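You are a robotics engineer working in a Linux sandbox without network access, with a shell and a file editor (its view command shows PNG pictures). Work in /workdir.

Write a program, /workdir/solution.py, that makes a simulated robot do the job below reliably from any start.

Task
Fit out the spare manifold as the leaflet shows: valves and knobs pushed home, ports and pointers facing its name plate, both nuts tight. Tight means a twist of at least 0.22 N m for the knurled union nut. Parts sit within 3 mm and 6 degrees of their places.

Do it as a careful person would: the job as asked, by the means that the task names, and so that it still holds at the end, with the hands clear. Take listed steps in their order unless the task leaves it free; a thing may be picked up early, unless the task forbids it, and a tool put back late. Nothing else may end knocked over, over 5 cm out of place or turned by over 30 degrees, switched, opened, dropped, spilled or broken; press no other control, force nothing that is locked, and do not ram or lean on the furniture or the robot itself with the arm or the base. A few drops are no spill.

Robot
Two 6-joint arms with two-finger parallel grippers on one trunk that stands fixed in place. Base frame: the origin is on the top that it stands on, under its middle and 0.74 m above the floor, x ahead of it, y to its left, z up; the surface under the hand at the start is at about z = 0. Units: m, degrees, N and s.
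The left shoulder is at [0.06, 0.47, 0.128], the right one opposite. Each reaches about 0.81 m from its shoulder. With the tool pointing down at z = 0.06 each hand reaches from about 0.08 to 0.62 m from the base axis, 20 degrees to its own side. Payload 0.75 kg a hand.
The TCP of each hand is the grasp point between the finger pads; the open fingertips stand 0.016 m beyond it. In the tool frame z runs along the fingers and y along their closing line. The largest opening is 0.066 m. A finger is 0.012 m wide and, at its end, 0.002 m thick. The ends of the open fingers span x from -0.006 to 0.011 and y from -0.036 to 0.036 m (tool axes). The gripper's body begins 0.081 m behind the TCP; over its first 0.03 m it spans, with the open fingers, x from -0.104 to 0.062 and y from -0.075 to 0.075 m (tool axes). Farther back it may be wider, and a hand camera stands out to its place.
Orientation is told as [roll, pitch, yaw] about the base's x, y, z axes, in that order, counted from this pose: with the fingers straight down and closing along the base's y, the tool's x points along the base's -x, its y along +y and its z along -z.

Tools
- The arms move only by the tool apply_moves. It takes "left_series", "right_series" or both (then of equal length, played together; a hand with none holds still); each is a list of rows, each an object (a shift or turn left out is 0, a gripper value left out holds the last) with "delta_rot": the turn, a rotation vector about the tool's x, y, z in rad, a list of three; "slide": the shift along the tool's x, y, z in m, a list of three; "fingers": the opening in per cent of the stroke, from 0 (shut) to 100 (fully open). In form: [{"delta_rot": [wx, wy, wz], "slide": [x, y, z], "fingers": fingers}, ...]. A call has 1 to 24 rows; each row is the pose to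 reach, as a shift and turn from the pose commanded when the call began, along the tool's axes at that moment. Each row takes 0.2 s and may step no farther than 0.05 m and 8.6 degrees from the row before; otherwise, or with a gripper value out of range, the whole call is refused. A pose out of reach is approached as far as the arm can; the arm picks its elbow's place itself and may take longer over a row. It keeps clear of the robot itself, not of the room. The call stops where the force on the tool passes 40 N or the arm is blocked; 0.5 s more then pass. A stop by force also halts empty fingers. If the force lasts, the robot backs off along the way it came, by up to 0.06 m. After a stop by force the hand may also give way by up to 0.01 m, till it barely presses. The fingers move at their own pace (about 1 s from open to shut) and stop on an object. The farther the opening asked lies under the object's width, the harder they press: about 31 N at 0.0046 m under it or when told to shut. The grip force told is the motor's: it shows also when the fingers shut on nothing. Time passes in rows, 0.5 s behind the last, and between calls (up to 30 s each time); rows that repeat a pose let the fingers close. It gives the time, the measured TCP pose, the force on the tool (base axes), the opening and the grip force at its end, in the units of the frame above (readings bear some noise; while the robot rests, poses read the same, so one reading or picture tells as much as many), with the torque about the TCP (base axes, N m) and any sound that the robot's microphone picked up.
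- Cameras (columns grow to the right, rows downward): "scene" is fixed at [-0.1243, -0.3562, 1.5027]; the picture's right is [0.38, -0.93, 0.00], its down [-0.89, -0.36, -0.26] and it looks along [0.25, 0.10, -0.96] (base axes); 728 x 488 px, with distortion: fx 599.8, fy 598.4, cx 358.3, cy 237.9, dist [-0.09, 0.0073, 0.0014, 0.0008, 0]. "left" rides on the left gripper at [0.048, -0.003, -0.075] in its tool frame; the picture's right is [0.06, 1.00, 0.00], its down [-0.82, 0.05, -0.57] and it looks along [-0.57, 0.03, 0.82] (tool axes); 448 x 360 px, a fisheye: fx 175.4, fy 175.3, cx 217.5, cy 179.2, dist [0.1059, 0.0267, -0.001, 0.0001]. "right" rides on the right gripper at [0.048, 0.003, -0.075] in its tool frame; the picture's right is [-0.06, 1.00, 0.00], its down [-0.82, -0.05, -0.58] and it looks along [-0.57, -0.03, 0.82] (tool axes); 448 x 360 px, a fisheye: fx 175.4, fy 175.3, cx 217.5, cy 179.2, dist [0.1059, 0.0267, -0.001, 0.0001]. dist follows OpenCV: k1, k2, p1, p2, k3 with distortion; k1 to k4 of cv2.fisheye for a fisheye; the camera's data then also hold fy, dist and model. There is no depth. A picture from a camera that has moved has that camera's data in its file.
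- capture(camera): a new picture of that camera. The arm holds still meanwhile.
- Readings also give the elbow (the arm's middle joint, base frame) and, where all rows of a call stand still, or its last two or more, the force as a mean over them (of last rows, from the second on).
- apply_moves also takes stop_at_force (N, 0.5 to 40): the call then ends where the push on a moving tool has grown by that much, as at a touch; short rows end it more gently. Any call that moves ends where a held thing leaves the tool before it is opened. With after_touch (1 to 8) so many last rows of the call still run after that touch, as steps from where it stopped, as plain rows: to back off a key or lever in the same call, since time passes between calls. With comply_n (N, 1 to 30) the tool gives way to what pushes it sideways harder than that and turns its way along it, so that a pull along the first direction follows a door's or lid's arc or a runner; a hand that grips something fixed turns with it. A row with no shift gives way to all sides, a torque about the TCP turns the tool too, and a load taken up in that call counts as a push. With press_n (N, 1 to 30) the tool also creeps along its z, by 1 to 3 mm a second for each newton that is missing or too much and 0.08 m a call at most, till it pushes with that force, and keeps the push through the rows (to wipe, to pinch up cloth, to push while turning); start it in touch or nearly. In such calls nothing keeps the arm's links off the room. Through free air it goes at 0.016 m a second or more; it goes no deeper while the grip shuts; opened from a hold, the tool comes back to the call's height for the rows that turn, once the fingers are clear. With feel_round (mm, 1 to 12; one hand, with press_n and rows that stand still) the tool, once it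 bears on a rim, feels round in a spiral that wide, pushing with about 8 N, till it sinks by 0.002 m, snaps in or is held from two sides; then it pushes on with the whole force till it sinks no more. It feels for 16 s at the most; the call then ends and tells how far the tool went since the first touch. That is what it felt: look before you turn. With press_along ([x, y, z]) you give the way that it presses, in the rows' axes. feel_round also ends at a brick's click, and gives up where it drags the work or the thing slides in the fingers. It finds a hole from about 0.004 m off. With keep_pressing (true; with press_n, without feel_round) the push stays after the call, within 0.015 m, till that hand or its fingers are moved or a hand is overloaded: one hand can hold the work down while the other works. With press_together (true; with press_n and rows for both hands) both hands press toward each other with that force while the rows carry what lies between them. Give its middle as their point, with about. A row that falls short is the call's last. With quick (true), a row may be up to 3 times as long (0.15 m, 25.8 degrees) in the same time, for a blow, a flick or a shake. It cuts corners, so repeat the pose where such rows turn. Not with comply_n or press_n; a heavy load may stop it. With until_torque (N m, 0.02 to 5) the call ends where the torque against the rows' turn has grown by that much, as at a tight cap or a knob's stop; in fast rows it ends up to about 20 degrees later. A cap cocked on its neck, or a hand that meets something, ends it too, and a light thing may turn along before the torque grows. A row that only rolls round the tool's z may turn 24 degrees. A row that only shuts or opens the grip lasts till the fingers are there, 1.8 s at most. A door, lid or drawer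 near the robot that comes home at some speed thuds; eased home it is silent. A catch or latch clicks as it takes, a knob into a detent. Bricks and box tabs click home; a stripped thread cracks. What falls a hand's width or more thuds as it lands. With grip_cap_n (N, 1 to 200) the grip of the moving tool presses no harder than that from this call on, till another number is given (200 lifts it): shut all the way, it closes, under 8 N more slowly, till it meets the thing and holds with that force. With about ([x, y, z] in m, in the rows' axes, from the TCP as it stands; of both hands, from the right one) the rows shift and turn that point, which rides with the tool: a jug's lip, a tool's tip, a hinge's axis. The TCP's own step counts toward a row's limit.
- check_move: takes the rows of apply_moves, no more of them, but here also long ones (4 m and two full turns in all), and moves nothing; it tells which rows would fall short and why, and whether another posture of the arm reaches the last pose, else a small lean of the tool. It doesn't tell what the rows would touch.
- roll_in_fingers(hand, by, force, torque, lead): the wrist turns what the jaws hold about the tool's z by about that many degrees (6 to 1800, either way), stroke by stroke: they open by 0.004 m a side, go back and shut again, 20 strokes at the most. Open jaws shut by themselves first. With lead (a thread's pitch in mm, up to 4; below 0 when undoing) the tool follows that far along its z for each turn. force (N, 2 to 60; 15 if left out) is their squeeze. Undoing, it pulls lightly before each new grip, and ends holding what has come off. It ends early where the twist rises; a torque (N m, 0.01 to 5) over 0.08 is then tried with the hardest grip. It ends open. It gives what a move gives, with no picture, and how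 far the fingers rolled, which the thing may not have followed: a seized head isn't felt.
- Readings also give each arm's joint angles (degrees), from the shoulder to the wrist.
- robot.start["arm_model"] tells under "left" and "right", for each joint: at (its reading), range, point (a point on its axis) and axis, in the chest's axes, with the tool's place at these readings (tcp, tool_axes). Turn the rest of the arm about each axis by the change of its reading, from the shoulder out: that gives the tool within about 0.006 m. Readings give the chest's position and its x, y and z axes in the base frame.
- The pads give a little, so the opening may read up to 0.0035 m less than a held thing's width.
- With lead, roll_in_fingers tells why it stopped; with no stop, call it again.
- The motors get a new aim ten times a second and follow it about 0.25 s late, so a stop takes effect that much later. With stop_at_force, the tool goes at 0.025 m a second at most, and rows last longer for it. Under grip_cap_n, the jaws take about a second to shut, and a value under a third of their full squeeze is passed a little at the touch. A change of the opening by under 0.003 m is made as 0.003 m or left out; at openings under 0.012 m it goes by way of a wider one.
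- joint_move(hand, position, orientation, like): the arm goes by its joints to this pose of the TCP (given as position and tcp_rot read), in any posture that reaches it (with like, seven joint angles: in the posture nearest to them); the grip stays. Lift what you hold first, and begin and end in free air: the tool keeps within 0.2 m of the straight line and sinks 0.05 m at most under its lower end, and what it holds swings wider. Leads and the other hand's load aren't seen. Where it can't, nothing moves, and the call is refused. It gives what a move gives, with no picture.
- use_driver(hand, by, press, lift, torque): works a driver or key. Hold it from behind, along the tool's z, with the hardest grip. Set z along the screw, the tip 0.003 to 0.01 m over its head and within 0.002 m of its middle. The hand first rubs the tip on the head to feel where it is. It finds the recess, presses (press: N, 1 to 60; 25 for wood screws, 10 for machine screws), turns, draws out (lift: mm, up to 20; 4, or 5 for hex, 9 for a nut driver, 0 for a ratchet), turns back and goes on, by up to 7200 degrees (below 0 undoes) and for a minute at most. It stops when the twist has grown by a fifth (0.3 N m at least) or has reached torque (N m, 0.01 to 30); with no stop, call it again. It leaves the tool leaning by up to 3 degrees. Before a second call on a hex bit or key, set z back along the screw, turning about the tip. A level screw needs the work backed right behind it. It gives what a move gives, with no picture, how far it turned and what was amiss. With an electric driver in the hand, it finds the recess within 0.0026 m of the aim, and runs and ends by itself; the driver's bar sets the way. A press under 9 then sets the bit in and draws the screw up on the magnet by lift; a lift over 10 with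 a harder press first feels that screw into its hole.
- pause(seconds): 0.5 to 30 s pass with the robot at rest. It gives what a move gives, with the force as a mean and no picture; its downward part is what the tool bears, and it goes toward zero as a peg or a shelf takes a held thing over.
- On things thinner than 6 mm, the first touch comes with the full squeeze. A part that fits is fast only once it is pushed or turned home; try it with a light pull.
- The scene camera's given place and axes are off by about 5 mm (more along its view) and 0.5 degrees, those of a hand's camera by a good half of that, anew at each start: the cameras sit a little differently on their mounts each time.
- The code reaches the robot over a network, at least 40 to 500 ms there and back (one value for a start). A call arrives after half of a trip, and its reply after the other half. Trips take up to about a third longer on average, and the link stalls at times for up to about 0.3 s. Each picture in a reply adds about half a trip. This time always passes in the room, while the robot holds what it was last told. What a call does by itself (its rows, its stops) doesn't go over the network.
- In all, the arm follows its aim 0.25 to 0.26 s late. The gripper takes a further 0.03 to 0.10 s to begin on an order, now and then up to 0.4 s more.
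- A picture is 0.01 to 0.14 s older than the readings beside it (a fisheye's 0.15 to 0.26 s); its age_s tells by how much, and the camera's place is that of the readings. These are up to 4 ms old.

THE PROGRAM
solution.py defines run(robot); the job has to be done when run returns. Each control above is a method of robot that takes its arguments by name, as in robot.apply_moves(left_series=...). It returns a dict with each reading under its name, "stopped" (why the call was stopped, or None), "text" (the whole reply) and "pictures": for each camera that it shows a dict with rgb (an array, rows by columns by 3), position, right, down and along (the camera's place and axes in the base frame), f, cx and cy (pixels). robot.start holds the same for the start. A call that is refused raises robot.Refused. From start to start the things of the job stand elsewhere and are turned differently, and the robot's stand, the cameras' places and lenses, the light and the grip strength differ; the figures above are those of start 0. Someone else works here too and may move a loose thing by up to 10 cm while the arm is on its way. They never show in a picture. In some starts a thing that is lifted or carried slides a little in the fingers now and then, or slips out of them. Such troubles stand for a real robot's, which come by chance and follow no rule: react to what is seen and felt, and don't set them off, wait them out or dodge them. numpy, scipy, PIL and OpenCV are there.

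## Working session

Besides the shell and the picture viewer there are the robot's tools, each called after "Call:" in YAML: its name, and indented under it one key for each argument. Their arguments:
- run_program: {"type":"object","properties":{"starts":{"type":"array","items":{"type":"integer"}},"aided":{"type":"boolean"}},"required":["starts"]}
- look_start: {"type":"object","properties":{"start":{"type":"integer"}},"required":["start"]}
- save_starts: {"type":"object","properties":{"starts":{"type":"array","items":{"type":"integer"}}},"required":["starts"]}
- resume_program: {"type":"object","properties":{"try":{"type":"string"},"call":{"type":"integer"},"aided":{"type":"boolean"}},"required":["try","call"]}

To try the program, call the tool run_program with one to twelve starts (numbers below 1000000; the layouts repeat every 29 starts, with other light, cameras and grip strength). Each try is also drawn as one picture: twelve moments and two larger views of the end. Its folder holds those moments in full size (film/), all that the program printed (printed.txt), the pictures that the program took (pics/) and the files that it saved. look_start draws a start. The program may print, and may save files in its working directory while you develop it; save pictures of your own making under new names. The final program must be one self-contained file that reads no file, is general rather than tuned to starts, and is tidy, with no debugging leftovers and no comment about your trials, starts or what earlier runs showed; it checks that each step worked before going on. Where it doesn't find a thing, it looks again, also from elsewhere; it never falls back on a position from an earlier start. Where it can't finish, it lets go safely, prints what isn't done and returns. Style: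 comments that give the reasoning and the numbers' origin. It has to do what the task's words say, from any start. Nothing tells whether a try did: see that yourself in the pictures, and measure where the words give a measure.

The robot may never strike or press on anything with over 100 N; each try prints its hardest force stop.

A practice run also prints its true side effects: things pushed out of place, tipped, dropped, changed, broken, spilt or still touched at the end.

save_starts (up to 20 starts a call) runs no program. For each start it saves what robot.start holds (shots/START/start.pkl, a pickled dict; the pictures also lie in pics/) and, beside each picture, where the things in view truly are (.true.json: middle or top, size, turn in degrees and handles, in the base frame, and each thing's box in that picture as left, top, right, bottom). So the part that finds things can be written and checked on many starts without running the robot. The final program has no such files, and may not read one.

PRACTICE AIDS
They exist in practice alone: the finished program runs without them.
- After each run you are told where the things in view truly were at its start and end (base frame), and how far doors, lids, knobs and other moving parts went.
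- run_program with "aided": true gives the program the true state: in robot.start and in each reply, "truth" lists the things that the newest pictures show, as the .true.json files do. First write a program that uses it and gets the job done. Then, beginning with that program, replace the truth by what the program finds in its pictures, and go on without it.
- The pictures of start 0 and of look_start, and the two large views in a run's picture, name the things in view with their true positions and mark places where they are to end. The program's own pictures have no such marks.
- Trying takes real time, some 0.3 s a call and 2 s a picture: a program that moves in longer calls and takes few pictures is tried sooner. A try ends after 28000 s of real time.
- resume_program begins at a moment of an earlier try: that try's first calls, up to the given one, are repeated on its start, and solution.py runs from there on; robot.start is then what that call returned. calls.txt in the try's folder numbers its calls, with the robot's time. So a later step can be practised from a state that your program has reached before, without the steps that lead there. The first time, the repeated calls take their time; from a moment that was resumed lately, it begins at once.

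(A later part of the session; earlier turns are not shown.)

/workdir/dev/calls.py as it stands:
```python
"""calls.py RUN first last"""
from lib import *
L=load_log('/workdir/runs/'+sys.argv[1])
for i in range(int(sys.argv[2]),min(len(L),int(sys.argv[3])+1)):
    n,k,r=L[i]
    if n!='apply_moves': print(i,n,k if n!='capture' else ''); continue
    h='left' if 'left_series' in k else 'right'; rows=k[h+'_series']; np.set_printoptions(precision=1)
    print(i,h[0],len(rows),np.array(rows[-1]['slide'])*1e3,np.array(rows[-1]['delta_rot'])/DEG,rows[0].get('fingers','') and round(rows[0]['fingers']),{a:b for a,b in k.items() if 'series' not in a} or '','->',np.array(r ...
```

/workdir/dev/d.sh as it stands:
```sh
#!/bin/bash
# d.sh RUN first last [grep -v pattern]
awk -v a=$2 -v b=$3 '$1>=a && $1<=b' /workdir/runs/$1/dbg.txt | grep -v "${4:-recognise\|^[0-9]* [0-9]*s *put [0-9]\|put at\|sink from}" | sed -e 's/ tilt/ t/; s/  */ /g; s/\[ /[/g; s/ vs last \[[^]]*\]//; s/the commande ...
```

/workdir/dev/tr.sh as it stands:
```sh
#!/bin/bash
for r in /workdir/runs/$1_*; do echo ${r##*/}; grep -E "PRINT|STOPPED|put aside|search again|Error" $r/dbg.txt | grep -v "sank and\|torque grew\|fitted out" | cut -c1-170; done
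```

Call:
run_program:
  starts: [126,127,128,129,133,137,144]
  aided: true

```text
start 126: the program ran to its end; ended at 1832 s after 983 calls; force stops 0; side effects: none; picture: runs/030_start126/film.png
truly, at the start (base frame, m): centring ring middle [0.109, 0.197, 0.006], turned -89.0 degrees; hose nipple middle [0.385, -0.003, 0.02], turned 96.0 degrees; centring ring middle [0.374, -0.06, 0.006], turned 146.0 degrees; blanking plug middle [0.429, 0.06, 0.02], turned 113.0 degrees; manifold y valve middle [0.152, -0.341, 0.015], turned 147.0 degrees; cream stem knob middle [0.102, 0.244, 0.012], turned -74.0 degrees; manifold y valve middle [0.466, -0.213, 0.015], turned 102.0 degrees; cream stem knob middle [0.357, 0.077, 0.012], turned 12.0 degrees; manifold y valve middle [0.45, -0.316, 0.021], turned -99.0 degrees; cream stem knob middle [0.257, 0.309, 0.018], turned 49.0 degrees; manifold y valve middle [0.356, -0.256, 0.019], turned 84.0 degrees; cream stem knob middle [0.406, 0.423, 0.012], turned -54.0 degrees; knurled union nut middle [0.437, 0.138, 0.013], turned -131.0 degrees; knurled union nut middle [0.235, 0.211, 0.018], turned 85.0 degrees; fittings board middle [0.343, 0.268, 0.015], turned -96.0 degrees; black thumb nut middle [0.285, 0.506, 0.124], turned -90.0 degrees
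truly, at the end (base frame, m): hose nipple middle [0.28, 0.142, 0.114], turned 108.0 degrees; blanking plug middle [0.28, -0.182, 0.114], turned 94.0 degrees; manifold y valve middle [0.261, -0.116, 0.105], turned -90.0 degrees; cream stem knob middle [0.273, -0.054, 0.143], turned -89.0 degrees; manifold y valve middle [0.261, -0.053, 0.105], turned -90.0 degrees; cream stem knob middle [0.274, -0.116, 0.143], turned -90.0 degrees; manifold y valve middle [0.261, 0.076, 0.106], turned -91.0 degrees; cream stem knob middle [0.274, 0.011, 0.143], turned -89.0 degrees; manifold y valve middle [0.261, 0.012, 0.105], turned -90.0 degrees; cream stem knob middle [0.275, 0.074, 0.143], turned -91.0 degrees; knurled union nut middle [0.28, -0.182, 0.092], turned -143.0 degrees; knurled union nut middle [0.28, 0.142, 0.092], turned -89.0 degrees; black thumb nut middle [0.285, 0.506, 0.124], turned -90.0 degrees; red clamp bar middle [0.285, 0.55, 0.109], turned -90.0 degrees; black thumb nut middle [0.285, 0.594, 0.124], turned -90.0 degrees; clear trap hood middle [0.285, 0.55, 0.068], turned -90.0 degrees
1 troubles; The manifold is fitted out.; t 1832 cpu 104 s, 292 MB

start 127: the program ran to its end; ended at 1555 s after 938 calls; force stops 0; side effects: none; picture: runs/030_start127/film.png
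truly, at the start (base frame, m): centring ring middle [0.519, 0.268, 0.006], turned -136.0 degrees; hose nipple middle [0.412, 0.101, 0.02], turned -23.0 degrees; centring ring middle [0.386, 0.049, 0.006], turned -30.0 degrees; blanking plug middle [0.171, 0.325, 0.02], turned -1.0 degrees; manifold y valve middle [0.174, -0.346, 0.019], turned -166.0 degrees; cream stem knob middle [0.466, 0.006, 0.012], turned -18.0 degrees; manifold y valve middle [0.175, -0.134, 0.015], turned 113.0 degrees; cream stem knob middle [0.386, -0.064, 0.012], turned 64.0 degrees; manifold y valve middle [0.426, -0.218, 0.015], turned -106.0 degrees; cream stem knob middle [0.468, 0.083, 0.012], turned 162.0 degrees; manifold y valve middle [0.211, -0.222, 0.017], turned -129.0 degrees; cream stem knob middle [0.199, -0.026, 0.013], turned -87.0 degrees; knurled union nut middle [0.439, 0.174, 0.013], turned -9.0 degrees; knurled union nut middle [0.428, 0.409, 0.013], turned -125.0 degrees; black thumb nut middle [0.285, 0.506, 0.124], turned -90.0 degrees; new cartridge middle [0.275, 0.4, 0.028], turned -90.0 degrees
truly, at the end (base frame, m): hose nipple middle [0.28, 0.142, 0.114], turned 94.0 degrees; blanking plug middle [0.28, -0.181, 0.114], turned -122.0 degrees; manifold y valve middle [0.261, -0.052, 0.105], turned -90.0 degrees; cream stem knob middle [0.275, -0.053, 0.143], turned -90.0 degrees; manifold y valve middle [0.261, 0.012, 0.105], turned -90.0 degrees; cream stem knob middle [0.273, 0.076, 0.144], turned -90.0 degrees; manifold y valve middle [0.261, -0.116, 0.105], turned -89.0 degrees; cream stem knob middle [0.274, -0.116, 0.143], turned -90.0 degrees; manifold y valve middle [0.261, 0.076, 0.105], turned -89.0 degrees; cream stem knob middle [0.274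, 0.012, 0.143], turned -90.0 degrees; knurled union nut middle [0.28, -0.182, 0.092], turned -172.0 degrees; knurled union nut middle [0.28, 0.142, 0.092], turned -139.0 degrees; black thumb nut middle [0.285, 0.506, 0.124], turned -90.0 degrees; red clamp bar middle [0.285, 0.55, 0.109], turned -90.0 degrees; black thumb nut middle [0.285, 0.594, 0.124], turned -90.0 degrees; clear trap hood middle [0.285, 0.55, 0.068], turned -90.0 degrees
2 troubles; The manifold is fitted out.; t 1555 cpu 83 s, 291 MB

start 128: the program ran to its end; ended at 1431 s after 915 calls; force stops 0; side effects: none; picture: runs/030_start128/film.png
truly, at the start (base frame, m): centring ring middle [0.227, -0.041, 0.007], turned 99.0 degrees; hose nipple middle [0.127, 0.099, 0.02], turned -21.0 degrees; centring ring middle [0.416, -0.016, 0.006], turned 11.0 degrees; blanking plug middle [0.171, -0.234, 0.02], turned 59.0 degrees; manifold y valve middle [0.406, -0.107, 0.015], turned 142.0 degrees; cream stem knob middle [0.483, 0.287, 0.012], turned -11.0 degrees; manifold y valve middle [0.402, -0.256, 0.015], turned -67.0 degrees; cream stem knob middle [0.131, -0.001, 0.012], turned 7.0 degrees; manifold y valve middle [0.425, -0.571, 0.015], turned -6.0 degrees; cream stem knob middle [0.337, 0.253, 0.012], turned -114.0 degrees; manifold y valve middle [0.319, -0.399, 0.021], turned 66.0 degrees; cream stem knob middle [0.457, 0.059, 0.013], turned 168.0 degrees; knurled union nut middle [0.136, 0.272, 0.013], turned -23.0 degrees; knurled union nut middle [0.158, -0.081, 0.013], turned 176.0 degrees; fittings board middle [0.335, 0.17, 0.015], turned -90.0 degrees; new cartridge middle [0.275, 0.3, 0.028], turned -90.0 degrees
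truly, at the end (base frame, m): hose nipple middle [0.28, 0.042, 0.114], turned -40.0 degrees; blanking plug middle [0.279, -0.282, 0.114], turned -16.0 degrees; manifold y valve middle [0.261, -0.024, 0.105], turned -90.0 degrees; cream stem knob middle [0.274, -0.025, 0.143], turned -90.0 degrees; manifold y valve middle [0.261, -0.216, 0.105], turned -90.0 degrees; cream stem knob middle [0.273, -0.087, 0.143], turned -92.0 degrees; manifold y valve middle [0.261, -0.152, 0.105], turned -90.0 degrees; cream stem knob middle [0.273, -0.216, 0.143], turned -87.0 degrees; manifold y valve middle [0.261, -0.087, 0.105], turned -92.0 degrees; cream stem knob middle [0.274, -0.152, 0.143], turned -91.0 degrees; knurled union nut middle [0.28, 0.042, 0.092], turned -79.0 degrees; knurled union nut middle [0.28, -0.282, 0.092], turned 72.0 degrees; black thumb nut middle [0.285, 0.494, 0.124], turned -90.0 degrees; black thumb nut middle [0.285, 0.406, 0.124], turned -90.0 degrees; red clamp bar middle [0.285, 0.45, 0.109], turned -90.0 degrees; clear trap hood middle [0.285, 0.45, 0.068], turned -90.0 degrees
3 troubles; The manifold is fitted out.; t 1431 cpu 99 s, 311 MB

start 129: the program ran to its end; ended at 1731 s after 912 calls; force stops 0; side effects: none; picture: runs/030_start129/film.png
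truly, at the start (base frame, m): centring ring middle [0.157, 0.078, 0.006], turned 174.0 degrees; hose nipple middle [0.425, 0.408, 0.02], turned -39.0 degrees; centring ring middle [0.108, 0.073, 0.006], turned -133.0 degrees; blanking plug middle [0.286, 0.337, 0.023], turned 25.0 degrees; manifold y valve middle [0.453, -0.198, 0.015], turned 160.0 degrees; cream stem knob middle [0.37, 0.393, 0.012], turned 37.0 degrees; manifold y valve middle [0.267, -0.469, 0.016], turned -126.0 degrees; cream stem knob middle [0.383, -0.083, 0.012], turned 88.0 degrees; manifold y valve middle [0.141, -0.037, 0.015], turned 82.0 degrees; cream stem knob middle [0.398, 0.004, 0.012], turned -64.0 degrees; manifold y valve middle [0.157, -0.172, 0.015], turned -85.0 degrees; cream stem knob middle [0.098, 0.172, 0.013], turned -17.0 degrees; knurled union nut middle [0.434, 0.088, 0.013], turned 41.0 degrees; knurled union nut middle [0.434, 0.156, 0.013], turned -175.0 degrees; fittings board middle [0.331, 0.263, 0.015], turned -87.0 degrees; new cartridge middle [0.275, 0.4, 0.028], turned -90.0 degrees
truly, at the end (base frame, m): hose nipple middle [0.28, 0.142, 0.114], turned -160.0 degrees; blanking plug middle [0.281, -0.182, 0.114], turned -155.0 degrees; manifold y valve middle [0.261, -0.116, 0.105], turned -90.0 degrees; cream stem knob middle [0.273, 0.076, 0.143], turned -90.0 degrees; manifold y valve middle [0.261, -0.051, 0.105], turned -91.0 degrees; cream stem knob middle [0.273, 0.013, 0.143], turned -92.0 degrees; manifold y valve middle [0.261, 0.076, 0.105], turned -90.0 degrees; cream stem knob middle [0.274, -0.051, 0.143], turned -90.0 degrees; manifold y valve middle [0.261, 0.013, 0.105], turned -90.0 degrees; cream stem knob middle [0.273, -0.115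, 0.143], turned -91.0 degrees; knurled union nut middle [0.28, -0.182, 0.092], turned 72.0 degrees; knurled union nut middle [0.28, 0.142, 0.092], turned -175.0 degrees; black thumb nut middle [0.285, 0.506, 0.124], turned -90.0 degrees; red clamp bar middle [0.285, 0.55, 0.109], turned -90.0 degrees; black thumb nut middle [0.285, 0.594, 0.124], turned -90.0 degrees; clear trap hood middle [0.285, 0.55, 0.068], turned -90.0 degrees
0 troubles; The manifold is fitted out.; t 1731 cpu 84 s, 307 MB

start 133: the program ran to its end; ended at 1617 s after 878 calls; force stops 0; side effects: none; picture: runs/030_start133/film.png
truly, at the start (base frame, m): centring ring middle [0.446, -0.075, 0.006], turned -15.0 degrees; hose nipple middle [0.161, 0.076, 0.02], turned 40.0 degrees; centring ring middle [0.184, -0.095, 0.006], turned 122.0 degrees; blanking plug middle [0.155, 0.177, 0.02], turned -49.0 degrees; manifold y valve middle [0.359, -0.124, 0.016], turned -8.0 degrees; cream stem knob middle [0.361, 0.059, 0.013], turned -2.0 degrees; manifold y valve middle [0.422, -0.211, 0.015], turned 118.0 degrees; cream stem knob middle [0.406, 0.098, 0.012], turned 172.0 degrees; manifold y valve middle [0.276, -0.291, 0.016], turned 104.0 degrees; cream stem knob middle [0.373, 0.332, 0.012], turned 80.0 degrees; manifold y valve middle [0.426, -0.342, 0.02], turned -14.0 degrees; cream stem knob middle [0.482, 0.066, 0.012], turned -105.0 degrees; knurled union nut middle [0.117, -0.064, 0.013], turned -66.0 degrees; knurled union nut middle [0.148, 0.296, 0.013], turned 149.0 degrees; fittings board middle [0.335, 0.22, 0.015], turned -90.0 degrees; leaflet middle [0.619, -0.07, 0.133], turned -90.0 degrees
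truly, at the end (base frame, m): hose nipple middle [0.28, 0.092, 0.114], turned 38.0 degrees; blanking plug middle [0.28, -0.233, 0.114], turned -80.0 degrees; manifold y valve middle [0.261, -0.102, 0.105], turned -89.0 degrees; cream stem knob middle [0.274, -0.102, 0.143], turned -88.0 degrees; manifold y valve middle [0.261, -0.038, 0.105], turned -90.0 degrees; cream stem knob middle [0.274, -0.166, 0.143], turned -89.0 degrees; manifold y valve middle [0.261, -0.166, 0.105], turned -90.0 degrees; cream stem knob middle [0.274, 0.027, 0.143], turned -89.0 degrees; manifold y valve middle [0.261, 0.026, 0.105], turned -89.0 degrees; cream stem knob middle [0.274, -0.038, 0.143], turned -90.0 degrees; knurled union nut middle [0.28, -0.232, 0.092], turned 87.0 degrees; knurled union nut middle [0.28, 0.092, 0.092], turned 31.0 degrees; black thumb nut middle [0.285, 0.456, 0.124], turned -90.0 degrees; black thumb nut middle [0.285, 0.544, 0.124], turned -90.0 degrees; red clamp bar middle [0.285, 0.5, 0.109], turned -90.0 degrees; clear trap hood middle [0.285, 0.5, 0.068], turned -90.0 degrees
0 troubles; The manifold is fitted out.; t 1617 cpu 97 s, 295 MB

start 137: the program ran to its end; ended at 1590 s after 906 calls; force stops 0; side effects: none; picture: runs/030_start137/film.png
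truly, at the start (base frame, m): centring ring middle [0.165, 0.363, 0.006], turned 3.0 degrees; hose nipple middle [0.049, 0.144, 0.02], turned 42.0 degrees; centring ring middle [0.557, 0.245, 0.006], turned 128.0 degrees; blanking plug middle [0.357, 0.178, 0.02], turned 74.0 degrees; manifold y valve middle [0.41, -0.356, 0.021], turned -105.0 degrees; cream stem knob middle [0.412, 0.173, 0.012], turned 177.0 degrees; manifold y valve middle [0.201, -0.078, 0.016], turned -174.0 degrees; cream stem knob middle [0.368, -0.015, 0.012], turned -126.0 degrees; manifold y valve middle [0.163, -0.288, 0.015], turned 85.0 degrees; cream stem knob middle [0.446, 0.06, 0.012], turned -92.0 degrees; manifold y valve middle [0.378, -0.136, 0.015], turned -152.0 degrees; cream stem knob middle [0.135, 0.186, 0.012], turned -1.0 degrees; knurled union nut middle [0.363, 0.103, 0.013], turned -91.0 degrees; knurled union nut middle [0.147, 0.045, 0.013], turned -88.0 degrees; fittings board middle [0.335, 0.27, 0.015], turned -90.0 degrees; black thumb nut middle [0.285, 0.506, 0.124], turned -90.0 degrees
truly, at the end (base frame, m): hose nipple middle [0.28, 0.142, 0.114], turned 8.0 degrees; blanking plug middle [0.279, -0.182, 0.114], turned 163.0 degrees; manifold y valve middle [0.261, -0.051, 0.105], turned -91.0 degrees; cream stem knob middle [0.273, 0.075, 0.143], turned -89.0 degrees; manifold y valve middle [0.26, 0.076, 0.105], turned -89.0 degrees; cream stem knob middle [0.274, -0.05, 0.143], turned -90.0 degrees; manifold y valve middle [0.261, -0.116, 0.105], turned -90.0 degrees; cream stem knob middle [0.274, -0.116, 0.143], turned -90.0 degrees; manifold y valve middle [0.261, 0.012, 0.105], turned -90.0 degrees; cream stem knob middle [0.274, 0.013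, 0.143], turned -90.0 degrees; knurled union nut middle [0.28, 0.142, 0.092], turned -1.0 degrees; knurled union nut middle [0.28, -0.182, 0.092], turned -24.0 degrees; black thumb nut middle [0.285, 0.506, 0.124], turned -90.0 degrees; red clamp bar middle [0.285, 0.55, 0.109], turned -90.0 degrees; black thumb nut middle [0.285, 0.594, 0.124], turned -90.0 degrees; clear trap hood middle [0.285, 0.55, 0.068], turned -90.0 degrees
0 troubles; The manifold is fitted out.; t 1590 cpu 99 s, 316 MB

start 144: the program ran to its end; ended at 1621 s after 912 calls; force stops 0; side effects: none; picture: runs/030_start144/film.png
truly, at the start (base frame, m): centring ring middle [0.237, 0.107, 0.012], turned -122.0 degrees; hose nipple middle [0.103, 0.276, 0.02], turned 151.0 degrees; centring ring middle [0.407, -0.038, 0.006], turned -5.0 degrees; blanking plug middle [0.383, 0.382, 0.02], turned 168.0 degrees; manifold y valve middle [0.163, -0.046, 0.015], turned -49.0 degrees; cream stem knob middle [0.464, 0.029, 0.012], turned 7.0 degrees; manifold y valve middle [0.418, -0.373, 0.021], turned 111.0 degrees; cream stem knob middle [0.411, 0.178, 0.02], turned -45.0 degrees; manifold y valve middle [0.496, -0.427, 0.018], turned -25.0 degrees; cream stem knob middle [0.312, 0.197, 0.015], turned -117.0 degrees; manifold y valve middle [0.126, -0.218, 0.015], turned 176.0 degrees; cream stem knob middle [0.362, 0.028, 0.013], turned 96.0 degrees; knurled union nut middle [0.44, 0.116, 0.013], turned -125.0 degrees; knurled union nut middle [0.293, 0.292, 0.019], turned 171.0 degrees; fittings board middle [0.335, 0.27, 0.015], turned -90.0 degrees; black thumb nut middle [0.285, 0.506, 0.124], turned -90.0 degrees
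truly, at the end (base frame, m): hose nipple middle [0.281, 0.141, 0.114], turned -60.0 degrees; blanking plug middle [0.281, -0.182, 0.114], turned -14.0 degrees; manifold y valve middle [0.261, 0.075, 0.105], turned -90.0 degrees; cream stem knob middle [0.273, 0.012, 0.143], turned -90.0 degrees; manifold y valve middle [0.262, -0.052, 0.106], turned -89.0 degrees; cream stem knob middle [0.274, -0.116, 0.143], turned -92.0 degrees; manifold y valve middle [0.261, -0.116, 0.105], turned -90.0 degrees; cream stem knob middle [0.273, 0.075, 0.143], turned -89.0 degrees; manifold y valve middle [0.261, 0.012, 0.105], turned -90.0 degrees; cream stem knob middle [0.275, -0.051, 0.143], turned -90.0 degrees; knurled union nut middle [0.28, -0.182, 0.092], turned -80.0 degrees; knurled union nut middle [0.28, 0.142, 0.092], turned 126.0 degrees; black thumb nut middle [0.285, 0.506, 0.124], turned -90.0 degrees; red clamp bar middle [0.285, 0.55, 0.109], turned -90.0 degrees; black thumb nut middle [0.285, 0.594, 0.124], turned -90.0 degrees; clear trap hood middle [0.285, 0.55, 0.068], turned -90.0 degrees
3 troubles; The manifold is fitted out.; t 1621 cpu 87 s, 284 MB
```

```bash
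cd /workdir; dev/tr.sh 030; for r in runs/030_*; do echo $r; awk '/LEAN/{f=1} f' $r/dbg.txt | grep -E "LEAN|UPRIGHT|examine knob" | sed -e 's/knob\[.*axerr/axerr/' | cut -c1-120; done
```

```text
030_start126
75 176s == search again
683 1319s PRINT knob 1: the knob 1 did not go home
030_start127
757 1283s PRINT knob 4: the fingers met something
810 1363s PRINT knob 4: the knob 4 did not go home
030_start128
151 223s PRINT blanking plug: the blanking plug does not sit right
383 668s PRINT valve 1: a valve was not where it had been seen
631 1024s PRINT knob 1: the knob 1 did not go home
030_start129
030_start133
030_start137
71 148s == search again
030_start144
437 846s PRINT valve 2: the fingers met something
766 1380s PRINT knob 3: the knob 3 did not go home
779 1404s PRINT knob 3: the knob 3 did not go home
runs/030_start126
862 1626s LEAN knob 1 [ 4.4 -7.8  0. ]
874 1650s LEAN knob 3 [ 0.5 -9.   0. ]
906 1704s examine knob 1 z145.1 xy [ 0.9 -1.4] axerr[0.4 0.7 0.4] tt2 dh0 3
910 1709s examine knob 2 z144.4 xy [-1.2  0.9] axerr[ 0.4  0.9 -0.4] tt1 dh-1 2
913 1712s examine knob 3 z144.9 xy [-1.2 -1.5] axerr[0.4 0.4 0.1] tt1 dh-1 2
916 1716s examine knob 4 z144.6 xy [-0.6  0.3] axerr[-0.   0.3 -0. ] tt0 dh0 2
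958 1789s examine knob 1 z144.9 xy [ 1.  -1.5] axerr[0.6 0.6 0.2] tt2 dh1 3
962 1794s examine knob 2 z144.5 xy [-0.6 -0.2] axerr[ 0.   1.3 -0.2] tt1 dh-0 2
965 1797s examine knob 3 z144.7 xy [-1.  -1.3] axerr[0.5 0.7 0. ] tt1 dh-1 2
968 1801s examine knob 4 z144.6 xy [-0.5  0.2] axerr[ 0.   0.2 -0. ] tt0 dh-0 2
982 1826s  examine knob 2 z144.1 xy [ 0.1 -0.7] axerr[ 0.6  0.2 -0.5] tt1 dh-0 2
runs/030_start127
832 1398s LEAN knob 1 [-8.9 -1.6  0. ]
845 1420s LEAN knob 3 [ 7.1 -5.5  0. ]
878 1471s examine knob 1 z145.3 xy [-2.7  1.6] axerr[-0.1  0.7 -0.5] tt1 dh1 2
881 1474s examine knob 2 z144.1 xy [-1.1 -0. ] axerr[-0.6 -0.  -0.5] tt1 dh-0 2
884 1476s examine knob 3 z144.3 xy [-0.3 -0.7] axerr[-0.7  0.3 -0.3] tt1 dh-2 2
887 1479s examine knob 4 z144.2 xy [-0.7  0. ] axerr[-0.2  0.  -0.5] tt0 dh-0 2
887 1479s  UPRIGHT knob 1 [-2.7  1.6]
900 1500s  examine knob 1 z145.4 xy [-1.2 -0.3] axerr[ 0.3 -0.3 -0.3] tt1 dh1 2
927 1542s examine knob 1 z145.0 xy [-1.4  0.6] axerr[ 0.2  0.7 -0.7] tt1 dh-0 2
930 1545s examine knob 2 z144.0 xy [-0.9 -0.1] axerr[-0.3 -0.  -0.6] tt1 dh-1 2
934 1549s examine knob 3 z144.7 xy [-0.1 -0.6] axerr[-0.6  0.4  0.1] tt1 dh-2 2
937 1551s examine knob 4 z144.5 xy [-0.7  0.1] axerr[-0.1  0.1 -0.1] tt0 dh-1 2
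runs/030_start128
809 1301s LEAN knob 1 [ 5.  -7.5  0. ]
817 1310s LEAN knob 3 [-3.2 -8.4  0. ]
845 1348s examine knob 1 z144.3 xy [-0.3 -1.3] axerr[ 0.2 -0.3 -0.3] tt1 dh-1 2
848 1350s examine knob 2 z144.5 xy [-0.4  0.5] axerr[ 1.2 -0.3 -0.2] tt1 dh-0 2
851 1353s examine knob 3 z144.2 xy [-1.1 -2.1] axerr[ 0.5 -0.8 -0.5] tt2 dh0 2
855 1356s examine knob 4 z143.6 xy [-0.8 -0.5] axerr[ 0.8 -0.5 -1.1] tt1 dh-1 2
867 1370s  UPRIGHT knob 3 [-1.1 -2.1]
879 1384s  examine knob 3 z144.0 xy [ 0.5 -0.4] axerr[ 1.  -0.3 -0.6] tt0 dh-1 2
904 1418s examine knob 1 z144.3 xy [-0.  -1.3] axerr[ 0.5 -0.3 -0.3] tt1 dh-1 2
907 1420s examine knob 2 z144.7 xy [-0.4  0.5] axerr[ 1.2 -0.4  0.1] tt1 dh0 2
910 1423s examine knob 3 z144.5 xy [ 0.5 -0.3] axerr[ 1.  -0.2 -0.1] tt0 dh-0 2
913 1425s examine knob 4 z144.1 xy [-0.2  0.1] axerr[ 1.4 -0.2 -0.5] tt1 dh-1 2
runs/030_start129
790 1524s LEAN knob 1 [0.6 9.  0. ]
801 1547s LEAN knob 3 [-8.5 -3.1  0. ]
828 1591s examine knob 1 z144.3 xy [0.1 1.8] axerr[ 1.6 -0.3 -0.4] tt2 dh-0 2
831 1595s examine knob 2 z144.5 xy [-0.5  1.1] axerr[ 1.1  0.3 -0.1] tt1 dh0 2
834 1598s examine knob 3 z145.0 xy [-1.7 -1.2] axerr[ 0.9 -0.   0.2] tt2 dh-0 2
837 1601s examine knob 4 z144.2 xy [-0.6  0.6] axerr[ 1.  -0.3 -0.5] tt1 dh-0 2
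851 1629s  UPRIGHT knob 3 [-1.7 -1.2]
865 1653s  examine knob 3 z144.9 xy [0.  0.2] axerr[ 0.6 -0.8  0.3] tt1 dh-1 2
889 1691s examine knob 1 z144.6 xy [ 0. -1.] axerr[0.6 0.3 0. ] tt1 dh0 2
892 1695s examine knob 2 z144.6 xy [-0.6  1.1] axerr[1.  0.3 0. ] tt1 dh-0 2
895 1698s examine knob 3 z144.8 xy [-0.1  0.4] axerr[ 0.4 -0.7  0.2] tt1 dh-0 2
898 1701s examine knob 4 z144.4 xy [-0.6  0.2] axerr[ 1.  -0.7 -0.3] tt1 dh-0 2
911 1726s  examine knob 1 z145.2 xy [-0.7 -0. ] axerr[ 0.9 -0.   0.5] tt1 dh-0 2
runs/030_start133
769 1439s LEAN knob 1 [1.8 8.8 0. ]
780 1461s LEAN knob 3 [-7.6  4.8  0. ]
806 1501s examine knob 1 z144.2 xy [-1.1  1.8] axerr[ 0.5 -0.1 -0.5] tt1 dh-1 2
810 1506s examine knob 2 z144.0 xy [-0.5 -0.9] axerr[ 0.  -0.9 -0.6] tt1 dh0 2
814 1510s examine knob 3 z144.3 xy [-1.9  0.7] axerr[ 0.7 -0.3 -0.6] tt2 dh-1 2
817 1513s examine knob 4 z144.3 xy [-0.8 -1.1] axerr[-0.3 -1.3 -0.4] tt1 dh0 2
817 1513s  UPRIGHT knob 1 [-1.1  1.8]
829 1536s  examine knob 1 z144.5 xy [-0.3  0.7] axerr[ 0.2 -0.4 -0. ] tt0 dh1 2
829 1536s  UPRIGHT knob 3 [-1.9  0.7]
841 1556s  examine knob 3 z143.9 xy [-0.3 -0.9] axerr[ 0.2 -1.1 -0.8] tt1 dh-2 2
867 1601s examine knob 1 z144.0 xy [-0.7  0.9] axerr[-0.1 -0.2 -0.7] tt0 dh-1 2
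870 1604s examine knob 2 z143.9 xy [-0.8 -0.7] axerr[-0.2 -0.7 -0.7] tt1 dh0 2
874 1609s examine knob 3 z144.1 xy [-0.3 -0.8] axerr[ 0.3 -1.  -0.6] tt1 dh-2 2
877 1612s examine knob 4 z144.3 xy [-0.9 -1. ] axerr[-0.4 -1.1 -0.3] tt1 dh-0 2
runs/030_start137
856 1513s LEAN knob 1 [-8.6 -2.7  0. ]
867 1534s LEAN knob 3 [-4.8  7.6  0. ]
894 1576s examine knob 1 z144.0 xy [-1.1 -0.2] axerr[ 0.4  0.7 -0.7] tt1 dh-1 2
897 1579s examine knob 2 z144.1 xy [-0.3  0.5] axerr[ 0.2 -0.5 -0.6] tt0 dh-1 2
901 1583s examine knob 3 z144.3 xy [-0.5  1.3] axerr[ 0.  -0.7 -0.4] tt1 dh-1 2
904 1586s examine knob 4 z143.8 xy [-0.4 -0.8] axerr[ 0.1 -0.8 -0.8] tt0 dh-0 2
runs/030_start144
861 1545s LEAN knob 1 [-5.7 -7.   0. ]
874 1568s LEAN knob 3 [ 9. -0.  0.]
902 1607s examine knob 1 z144.2 xy [-0.6 -1.6] axerr[ 1.  -0.6 -0.4] tt1 dh-1 2
905 1610s examine knob 2 z144.3 xy [-0.4 -0.1] axerr[ 1.1 -0.2 -0.3] tt1 dh-0 2
908 1614s examine knob 3 z144.7 xy [1.7 1. ] axerr[ 1.3 -0.1  0.1] tt1 dh-1 2
911 1616s examine knob 4 z144.7 xy [-0.1 -0.5] axerr[ 0.5 -0.3 -0. ] tt1 dh0 2
```

```bash
cd /workdir && export OMP_NUM_THREADS=1; awk '$1>=886' runs/030_start126/dbg.txt | grep -E "fasten|examine valve" | sed -e 's/valve\[.*axerr/axerr/' | cut -c1-110; echo; awk '$1>=837' runs/030_start129/dbg.txt | grep -E "fasten|examine valve" | sed -e 's/valve\[.*axerr/axerr/' | cut -c1-110; echo; W=190 dev/d.sh 030_start128 132 175; echo; grep -h "search done" runs/030_start126/dbg.txt runs/030_start137/dbg.txt | head -4;  W=150 dev/d.sh 030_start126 60 120 xx | grep "recog\|search"; W=150 dev/d.sh 030_start137 60 115 xx | grep "recog\|search"
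```

```text
888 1672s examine valve 2 z66.5 xy [-0.  0.] axerr[-0.3  0.1  0.2] tt1 dh0 2
893 1680s examine valve 3 z66.1 xy [-0.6  0.7] axerr[-0.4  0.4  0.1] tt2 dh-0 2
897 1687s examine valve 4 z67.0 xy [-0.1 -0.2] axerr[-0.2 -0.1  0.9] tt0 dh1 2
916 1716s == fasten valve 2 turned -5.7 True
932 1746s  examine valve 2 z66.6 xy [0.1 0.5] axerr[ 0.6 -0.1  0.8] tt1 dh-0 2
932 1746s == fasten valve 2 turned -0.3 True
936 1750s examine valve 1 z66.8 xy [-0.3  0.4] axerr[ 0.9 -0.1  0.3] tt1 dh0 2
940 1756s examine valve 2 z66.6 xy [-0.4  0.3] axerr[ 0.3 -0.3  0.8] tt1 dh-0 2
945 1765s examine valve 3 z65.9 xy [-0.2  0.3] axerr[-0.6  0.7 -0.4] tt2 dh0 2
949 1772s examine valve 4 z67.0 xy [-0.1 -0.4] axerr[-0.1 -0.3  0.9] tt0 dh0 2
968 1801s == fasten knob 2 turned 5.8 True
982 1826s == fasten knob 2 turned 1.0 True

837 1601s == fasten valve 1 turned -7.5 True
851 1629s  examine valve 1 z66.5 xy [0.1 0.1] axerr[-0.  -0.4  0.3] tt1 dh-0 2
851 1629s == fasten valve 1 turned -0.3 True
851 1629s == fasten knob 3 turned -2.3 True
865 1653s == fasten knob 3 turned -0.8 True
871 1666s examine valve 1 z66.3 xy [-0.1  0.2] axerr[ 0.3 -0.4  0.4] tt1 dh-0 2
875 1672s examine valve 2 z66.6 xy [ 0.1 -0.2] axerr[ 0.1 -0.6  0.5] tt1 dh-0 2
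879 1676s examine valve 3 z66.7 xy [0.3 0. ] axerr[ 0.5 -0.3  0.7] tt1 dh1 2
884 1682s examine valve 4 z67.0 xy [ 0.1 -0.3] axerr[-0.2 -0.   0.7] tt1 dh1 2
898 1701s == fasten knob 1 turned 8.2 True
911 1726s == fasten knob 1 turned -0.3 True

133 closed in [0.1 -0. -0.8 -0. -0. -0.2] q [63. -4.6 136.2 -0.1 48.7 93.2]
136 held w12.4 vs plan [0. 0. -0.5 -0. -0.6 0.2] plug[-109.7 -115.9 69.7] t1 hd-0 s1.33(e0.66) err[0.3 -0.9 -0.3] tt0 ty59
139 held w12.4 vs plan [0. 0. -0.5 -0. -0.6 0.2] plug[-0.2 -161.4 132.4] t0 hd60 s1.35(e0.65) err[0.8 -0.4 -0.6] tt1 ty119
141 held w12.4 vs plan [1.3 -0.1 -1.2 0.4 4.6 0.2] plug[-2.1 -162.5 124. ] t5 hd60 s1.00(e0.52) err[-1.1 -0.5 -0. ] tt1 ty119
143 sunk [1.3 1.1 3.1] F [3.6 2.9 14.1] w12.4
151 examine blanking plug z95.7 xy [1.9 1.5] plug[4.8 -157.9 115.3] t11 hd179 s1.20(e0.59) err[-0.2 0.1 -0.7] tt12 ty122 3
151 PRINT blanking plug: the blanking plug does not sit right
151 == bring blanking plug
153 take right plug[4.7 -158.3 114.5] t12 hd179 s1.46(e0.77) err[-0.3 -0.3 -1.5] tt12 ty122 band [0. 0. 25.] lean 0 cost 0.0 toolz [-0.2 -0.1 -1. ]
156 last look plug[4.8 -158.3 114.5] t12 hd-179 s1.44(e0.71) err[-0.2 -0.3 -1.5] tt12 ty122
158 closed in [-0.1 0.1 -0.7 0. -0. 0. ] q [39.5 0.3 110.4 -1.3 81.9 83.4]
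161 held w12.4 vs plan [-0.3 0.1 0.2 -0.4 -0.8 -0. ] plug[4.5 -159.3 164.8] t12 hd-179 s1.40(e0.68) err[0.5 -0.3 -1.2] tt11 ty122
164 held w12.2 vs plan [-0.3 0.1 0.2 -0.4 -0.8 -0. ] plug[-0.8 -161.4 132.6] t0 hd45 s1.19(e0.60) err[0.2 -0.4 0.6] tt1 ty-15
166 held w12.2 vs plan [-0.3 0.1 0.2 -0.4 -0.8 -0. ] plug[-0.2 -161.9 124. ] t0 hd45 s1.13(e0.57) err[-0.2 -0.9 1. ] tt2 ty-15
168 sunk [-0.1 0.3 1.3] F [-0.5 0.3 10.8] w12.2
173 examine blanking plug z93.9 xy [0.7 0.2] plug[0.7 -162. 113.9] t0 hd-180 s1.34(e0.67) err[0.7 -1. -0.1] tt0 ty-15 2
173 == bring left union nut

75 176s search done; missing ['nipple'] cpu 44
125 250s  search done; missing [] cpu 46
71 148s search done; missing ['knob'] cpu 42
112 210s  search done; missing [] cpu 46
75 search done; missing ['nipple'] cpu 44
75 == search again
71 search done; missing ['knob'] cpu 42
71 == search again
112 recognise knob[133.1 193.3 11.6] t90 hd176 s1.15(e0.56) err[1.1 0.3 -0.4] tt90 ty177
112 search done; missing [] cpu 46
115 recognise valve[-79.1 -58.4 14.5] t89 hd154 s1.08(e0.64) err[-0.1 -0.4 -1.5] tt85 ty-174
```

```bash
cd /workdir && export OMP_NUM_THREADS=1; W=190 dev/d.sh 030_start127 745 758 xx; python dev/calls.py 030_start127 752 757 | cut -c1-170; W=190 dev/d.sh 030_start144 424 438 xx;  python dev/calls.py 030_start144 431 437 | cut -c1-170; W=190 dev/d.sh 030_start144 752 792 "recog\|anchor"
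```

```text
745 recognise knob[-179.6 118.5 11.5] t89 hd150 s1.72(e0.63) err[0.4 -0.5 -0.5] tt90 ty151
745 take right knob[-179.6 118.5 11.5] t89 hd150 s1.33(e0.54) err[0.4 -0.5 -0.5] tt90 ty151 band [0. 0. 7.] lean 90 cost 0.9 toolz [-0.3 0.2 -1. ]
750 last look knob[-179.4 118. 11.1] t89 hd151 s1.58(e0.58) err[0.6 -1. -0.9] tt90 ty151
756 anchor moved [0.1 -0. 0.5] in 0.9 s
757 PRINT knob 4: the fingers met something
757 == bring knob 4
752 r 1 [ 0.6 -0.1 -0.2] [0.2 0.4 0.4]   -> [121.  102.2  47.4] F [ -4.6 -21.2  -2.6] Tz -0.06 w 0.045   
753 r 4 [ 4.5 -1.8 36.6] [ 0.1  0.5 -0.3]   -> [112.  107.6  16.3] F [1.9 1.7 4.3] Tz 0.03 w 0.045   
754 r 1 [ -7.1   9.  -27.7] [-0.9 -2.7 -0.5]   -> [111.7 107.6  16.6] F [-1.7 -3.2 -6.9] Tz -0.11 w 0.045   
755 r 1 [-1.7  0.9 -2.3] [-0.1 -0.3  0.2]   -> [111.4 110.3  22.7] F [ 2.6 17.1 -2.8] Tz 0.09 w 0.045   
756 joint_move {'hand': 'right', 'position': [0.11220844188263084, 0.11476194854509991, 0.04146599968206102], 'orientation': [17.159971020638437, -3.7345271327218894, 60.
757 r 3 [ -3.4  -0.8 -65.6] [ 0.1 -1.1  0.1]   -> [127.6 101.9  69.3] F [-1.3 -2.4 -5.1] Tz -0.07 w 0.045   
425 examine valve 1 z66.3 xy [0.1 -0.2] valve[-19. 96.2 105.1] t1 hd-180 s1.40(e0.76) axerr[0. 0.3 0.1] tt1 dh0 2
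425 == fasten valve 1 turned 0.1 True
425 == bring valve 2
428 recognise valve[215.4 -407.9 14.7] t94 hd36 s1.37(e0.77) err[-0.6 -0.9 -3.3] tt96 ty-25
428 take right valve[215.4 -407.9 14.7] t94 hd36 s1.33(e0.74) err[-0.6 -0.9 -3.3] tt96 ty-25 band [0. 0. 14.] lean 60 cost 0.7 toolz [-0.2 0.6 -0.8]
430 last look valve[214.7 -407.4 15.2] t96 hd36 s1.39(e0.74) err[-1.3 -0.4 -2.8] tt96 ty-25
436 anchor moved [0.1 -0.1 -0.3] in 0.9 s
437 PRINT valve 2: the fingers met something
437 == bring valve 2
431 r 1 [ 2.1 -3.9 27.9] [0.3 1.7 0.9]   -> [ 475.  -444.2   46.2] F [ 3.1 -1.7  3.6] Tz 0.18 w 0.0456   
432 r 1 [  4.4   7.9 -17.3] [-1.4 -1.5 -0.9]   -> [ 475.  -443.5   47.8] F [-4.7  1.2 -5.2] Tz -0.15 w 0.0456   
433 r 4 [ -2.7 -10.8  49.3] [1.4 1.5 1.1]   -> [ 468.9 -425.    21.2] F [ 4.7 -2.4  4.7] Tz 0.17 w 0.0456   
434 r 1 [  4.6   9.8 -19.5] [-1.7 -1.7 -1.1]   -> [ 469.4 -425.7   22.8] F [-1.3  1.1 -7.1] Tz -0.05 w 0.0456   
435 r 1 [-7.2 -6.9 12.3] [1.5 1.2 1.1]   -> [ 469.5 -426.3   22.3] F [-13.3   2.9   1.1] Tz -0.22 w 0.0456   
436 joint_move {'hand': 'right', 'position': [0.4730209226945699, -0.42685650455230567, 0.032267325337003494], 'orientation': [15.913814092025918, 33.890591416426375, -50
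437 r 3 [  1.9   7.  -67.4] [-1.1 -1.3 -0.8]   -> [ 481.6 -460.5   69.2] F [-1.6  1.1 -6.8] Tz -0.16 w 0.0456   
753 examine knob 3 z152.6 xy [0.3 0.4] knob[-5.1 -31.7 151.1] t1 hd-180 s2.07(e0.74) axerr[-0.1 0.4 -0.9] tt1 dh0 2
753 == fasten knob 3 turned 0.2 False
755 above right q [62.5 23.1 55.1 0. 101.9 -116.9]
758 press 12 [-4.5 -30.1 184.7] F [4.4 10. 17.4] w0.0
759 press 18 [-4.5 -28.6 184.2] F [3.5 7.2 26.2] w0.0
760 press 23 [-4.6 -27.6 184.1] F [3. 6.7 30.7] w0.0
761 press 27 [-4.7 -26.2 183.8] F [3.5 8.1 35.9] w0.0
766 examine knob 3 z150.8 xy [-0.4 0.3] knob[-5.9 -31.7 149.2] t1 hd180 s2.07(e0.71) axerr[1.1 -0.7 0.2] tt1 dh1 2
766 PRINT knob 3: the knob 3 did not go home
766 == fasten knob 3 turned -0.4 False
768 above right q [62.5 23.4 55.2 0.1 101.5 -117.2]
771 press 12 [-4.3 -30.3 184.2] F [5.3 10.9 17.7] w0.0
772 press 18 [-4.2 -29.4 183.7] F [3.6 6.9 26. ] w0.0
773 press 23 [-4.6 -28.3 183.2] F [4.5 7.3 30.5] w0.0
774 press 27 [-4.5 -27.2 183. ] F [4.8 9.6 35. ] w0.0
779 examine knob 3 z149.8 xy [-0.7 0.1] knob[-6.1 -31.8 148.3] t1 hd180 s2.10(e0.72) axerr[0.9 0.3 0.3] tt1 dh1 2
779 PRINT knob 3: the knob 3 did not go home
779 == fasten knob 3 turned -0.1 False
781 above right q [62.6 23.3 55.3 0.1 101.4 -117.1]
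785 press 12 [-4.1 -31.4 183. ] F [4.1 8.4 18.3] w0.0
786 HEARD snap
786 press 18 [-4.2 -31.6 178. ] F [3.7 6.1 25. ] w0.0
791 examine knob 3 z143.3 xy [-0.4 -0.6] knob[-5.9 -32.4 141.8] t1 hd179 s1.96(e0.71) axerr[0.1 -0.5 -1.2] tt1 dh-0 2
791 == fasten knob 3 turned -1.1 True
791 == bring knob 4
```

```bash
cd /workdir; ls; ls src dev; wc -l src/*; cat dev/build.py; cat dev/mk.sh
```

```text
cache
dev
old
pics
runs
shots
solution.py
src
start0
dev:
ba.py
ba_finger.py
ba_man.py
ba_part.py
base.py
both.sh
build.py
calls.py
cam.py
d.sh
harvest.py
kerr.py
kerr2.py
kin.py
lag.py
lastlook.py
lib.py
man.pkl
mk.sh
mkcache.py
mont.py
ortho.py
poses.pkl
press.py
rp.py
shots.py
sub.py
summ.py
t1.py
t2.py
t20.py
t21.py
t22.py
t23.py
t24.py
t25.py
t26.py
t27.py
t3.py
t30.py
t31.py
t32.py
t33.py
t34.py
t35.py
t36.py
t37.py
t38.py
t39.py
t4.py
t40.py
t41.py
t42.py
t43.py
t44.py
t45.py
t5.py
t6.py
t7.py
t8.py
tr.sh
tri.py
v.py
x1.py
x2.py
x3.py
x4.py
x5.py
x6.py
x7.py
x8.py
x9.py
x_dbg.py
x_exp.py
x_fault.py
x_lean.py
x_log.py
x_only.py
x_probe.py

src:
a_geom.py
b_shape.py
c_parts.py
d_view.py
e_arm.py
f_room.py
g_find.py
h_survey.py
i_plan.py
j_hand.py
k_job.py
l_run.py
   139 src/a_geom.py
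   240 src/b_shape.py
    63 src/c_parts.py
   242 src/d_view.py
   332 src/e_arm.py
   132 src/f_room.py
   258 src/g_find.py
   146 src/h_survey.py
   148 src/i_plan.py
   194 src/j_hand.py
   331 src/k_job.py
    27 src/l_run.py
  2252 total
"""build.py [extra files]: concatenates src/*.py (+ extras) into solution.py"""
import sys,glob
parts=[open(f).read().strip('\n') for f in sorted(glob.glob('/workdir/src/*.py'))+sys.argv[1:]]
open('/workdir/solution.py','w').write('\n\n\n'.join(parts)+'\n')
#!/bin/bash
cd /workdir && python dev/build.py dev/x_dbg.py && sed -i 's/troubles=7; until=2300/troubles=14; until=2800/' solution.py && python -c "import ast;ast.parse(open('solution.py').read())"
```

```bash
cd /workdir; cat src/l_*
```

```text
def wind_up(room):
    """Put down whatever is still held, and take the hands clear."""
    for arm in room.arms:
        if arm.load:
            put(room, arm, free_places(room, arm.load.kind, room.things()))
    if room.working:
        room.park(room.working)


def take_stock(room):
    views = survey(room)
    find_scenery(room, views)
    search(room, views)


def run(robot):
    room, seats = Room(robot), make_seats()
    if attempt(room, 'Survey', take_stock):
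        work(room, seats)
        for _ in range(2):
            attempt(room, 'Last check', check_again, seats)
            if all(seat.done for seat in seats):
                break
            work(room, seats)
    any(attempt(room, 'Winding up', wind_up) for _ in range(3))
    left = [seat.name for seat in seats if not seat.done]
    print(f'Not done: {", ".join(left)}' if left else 'The manifold is fitted out.')
```

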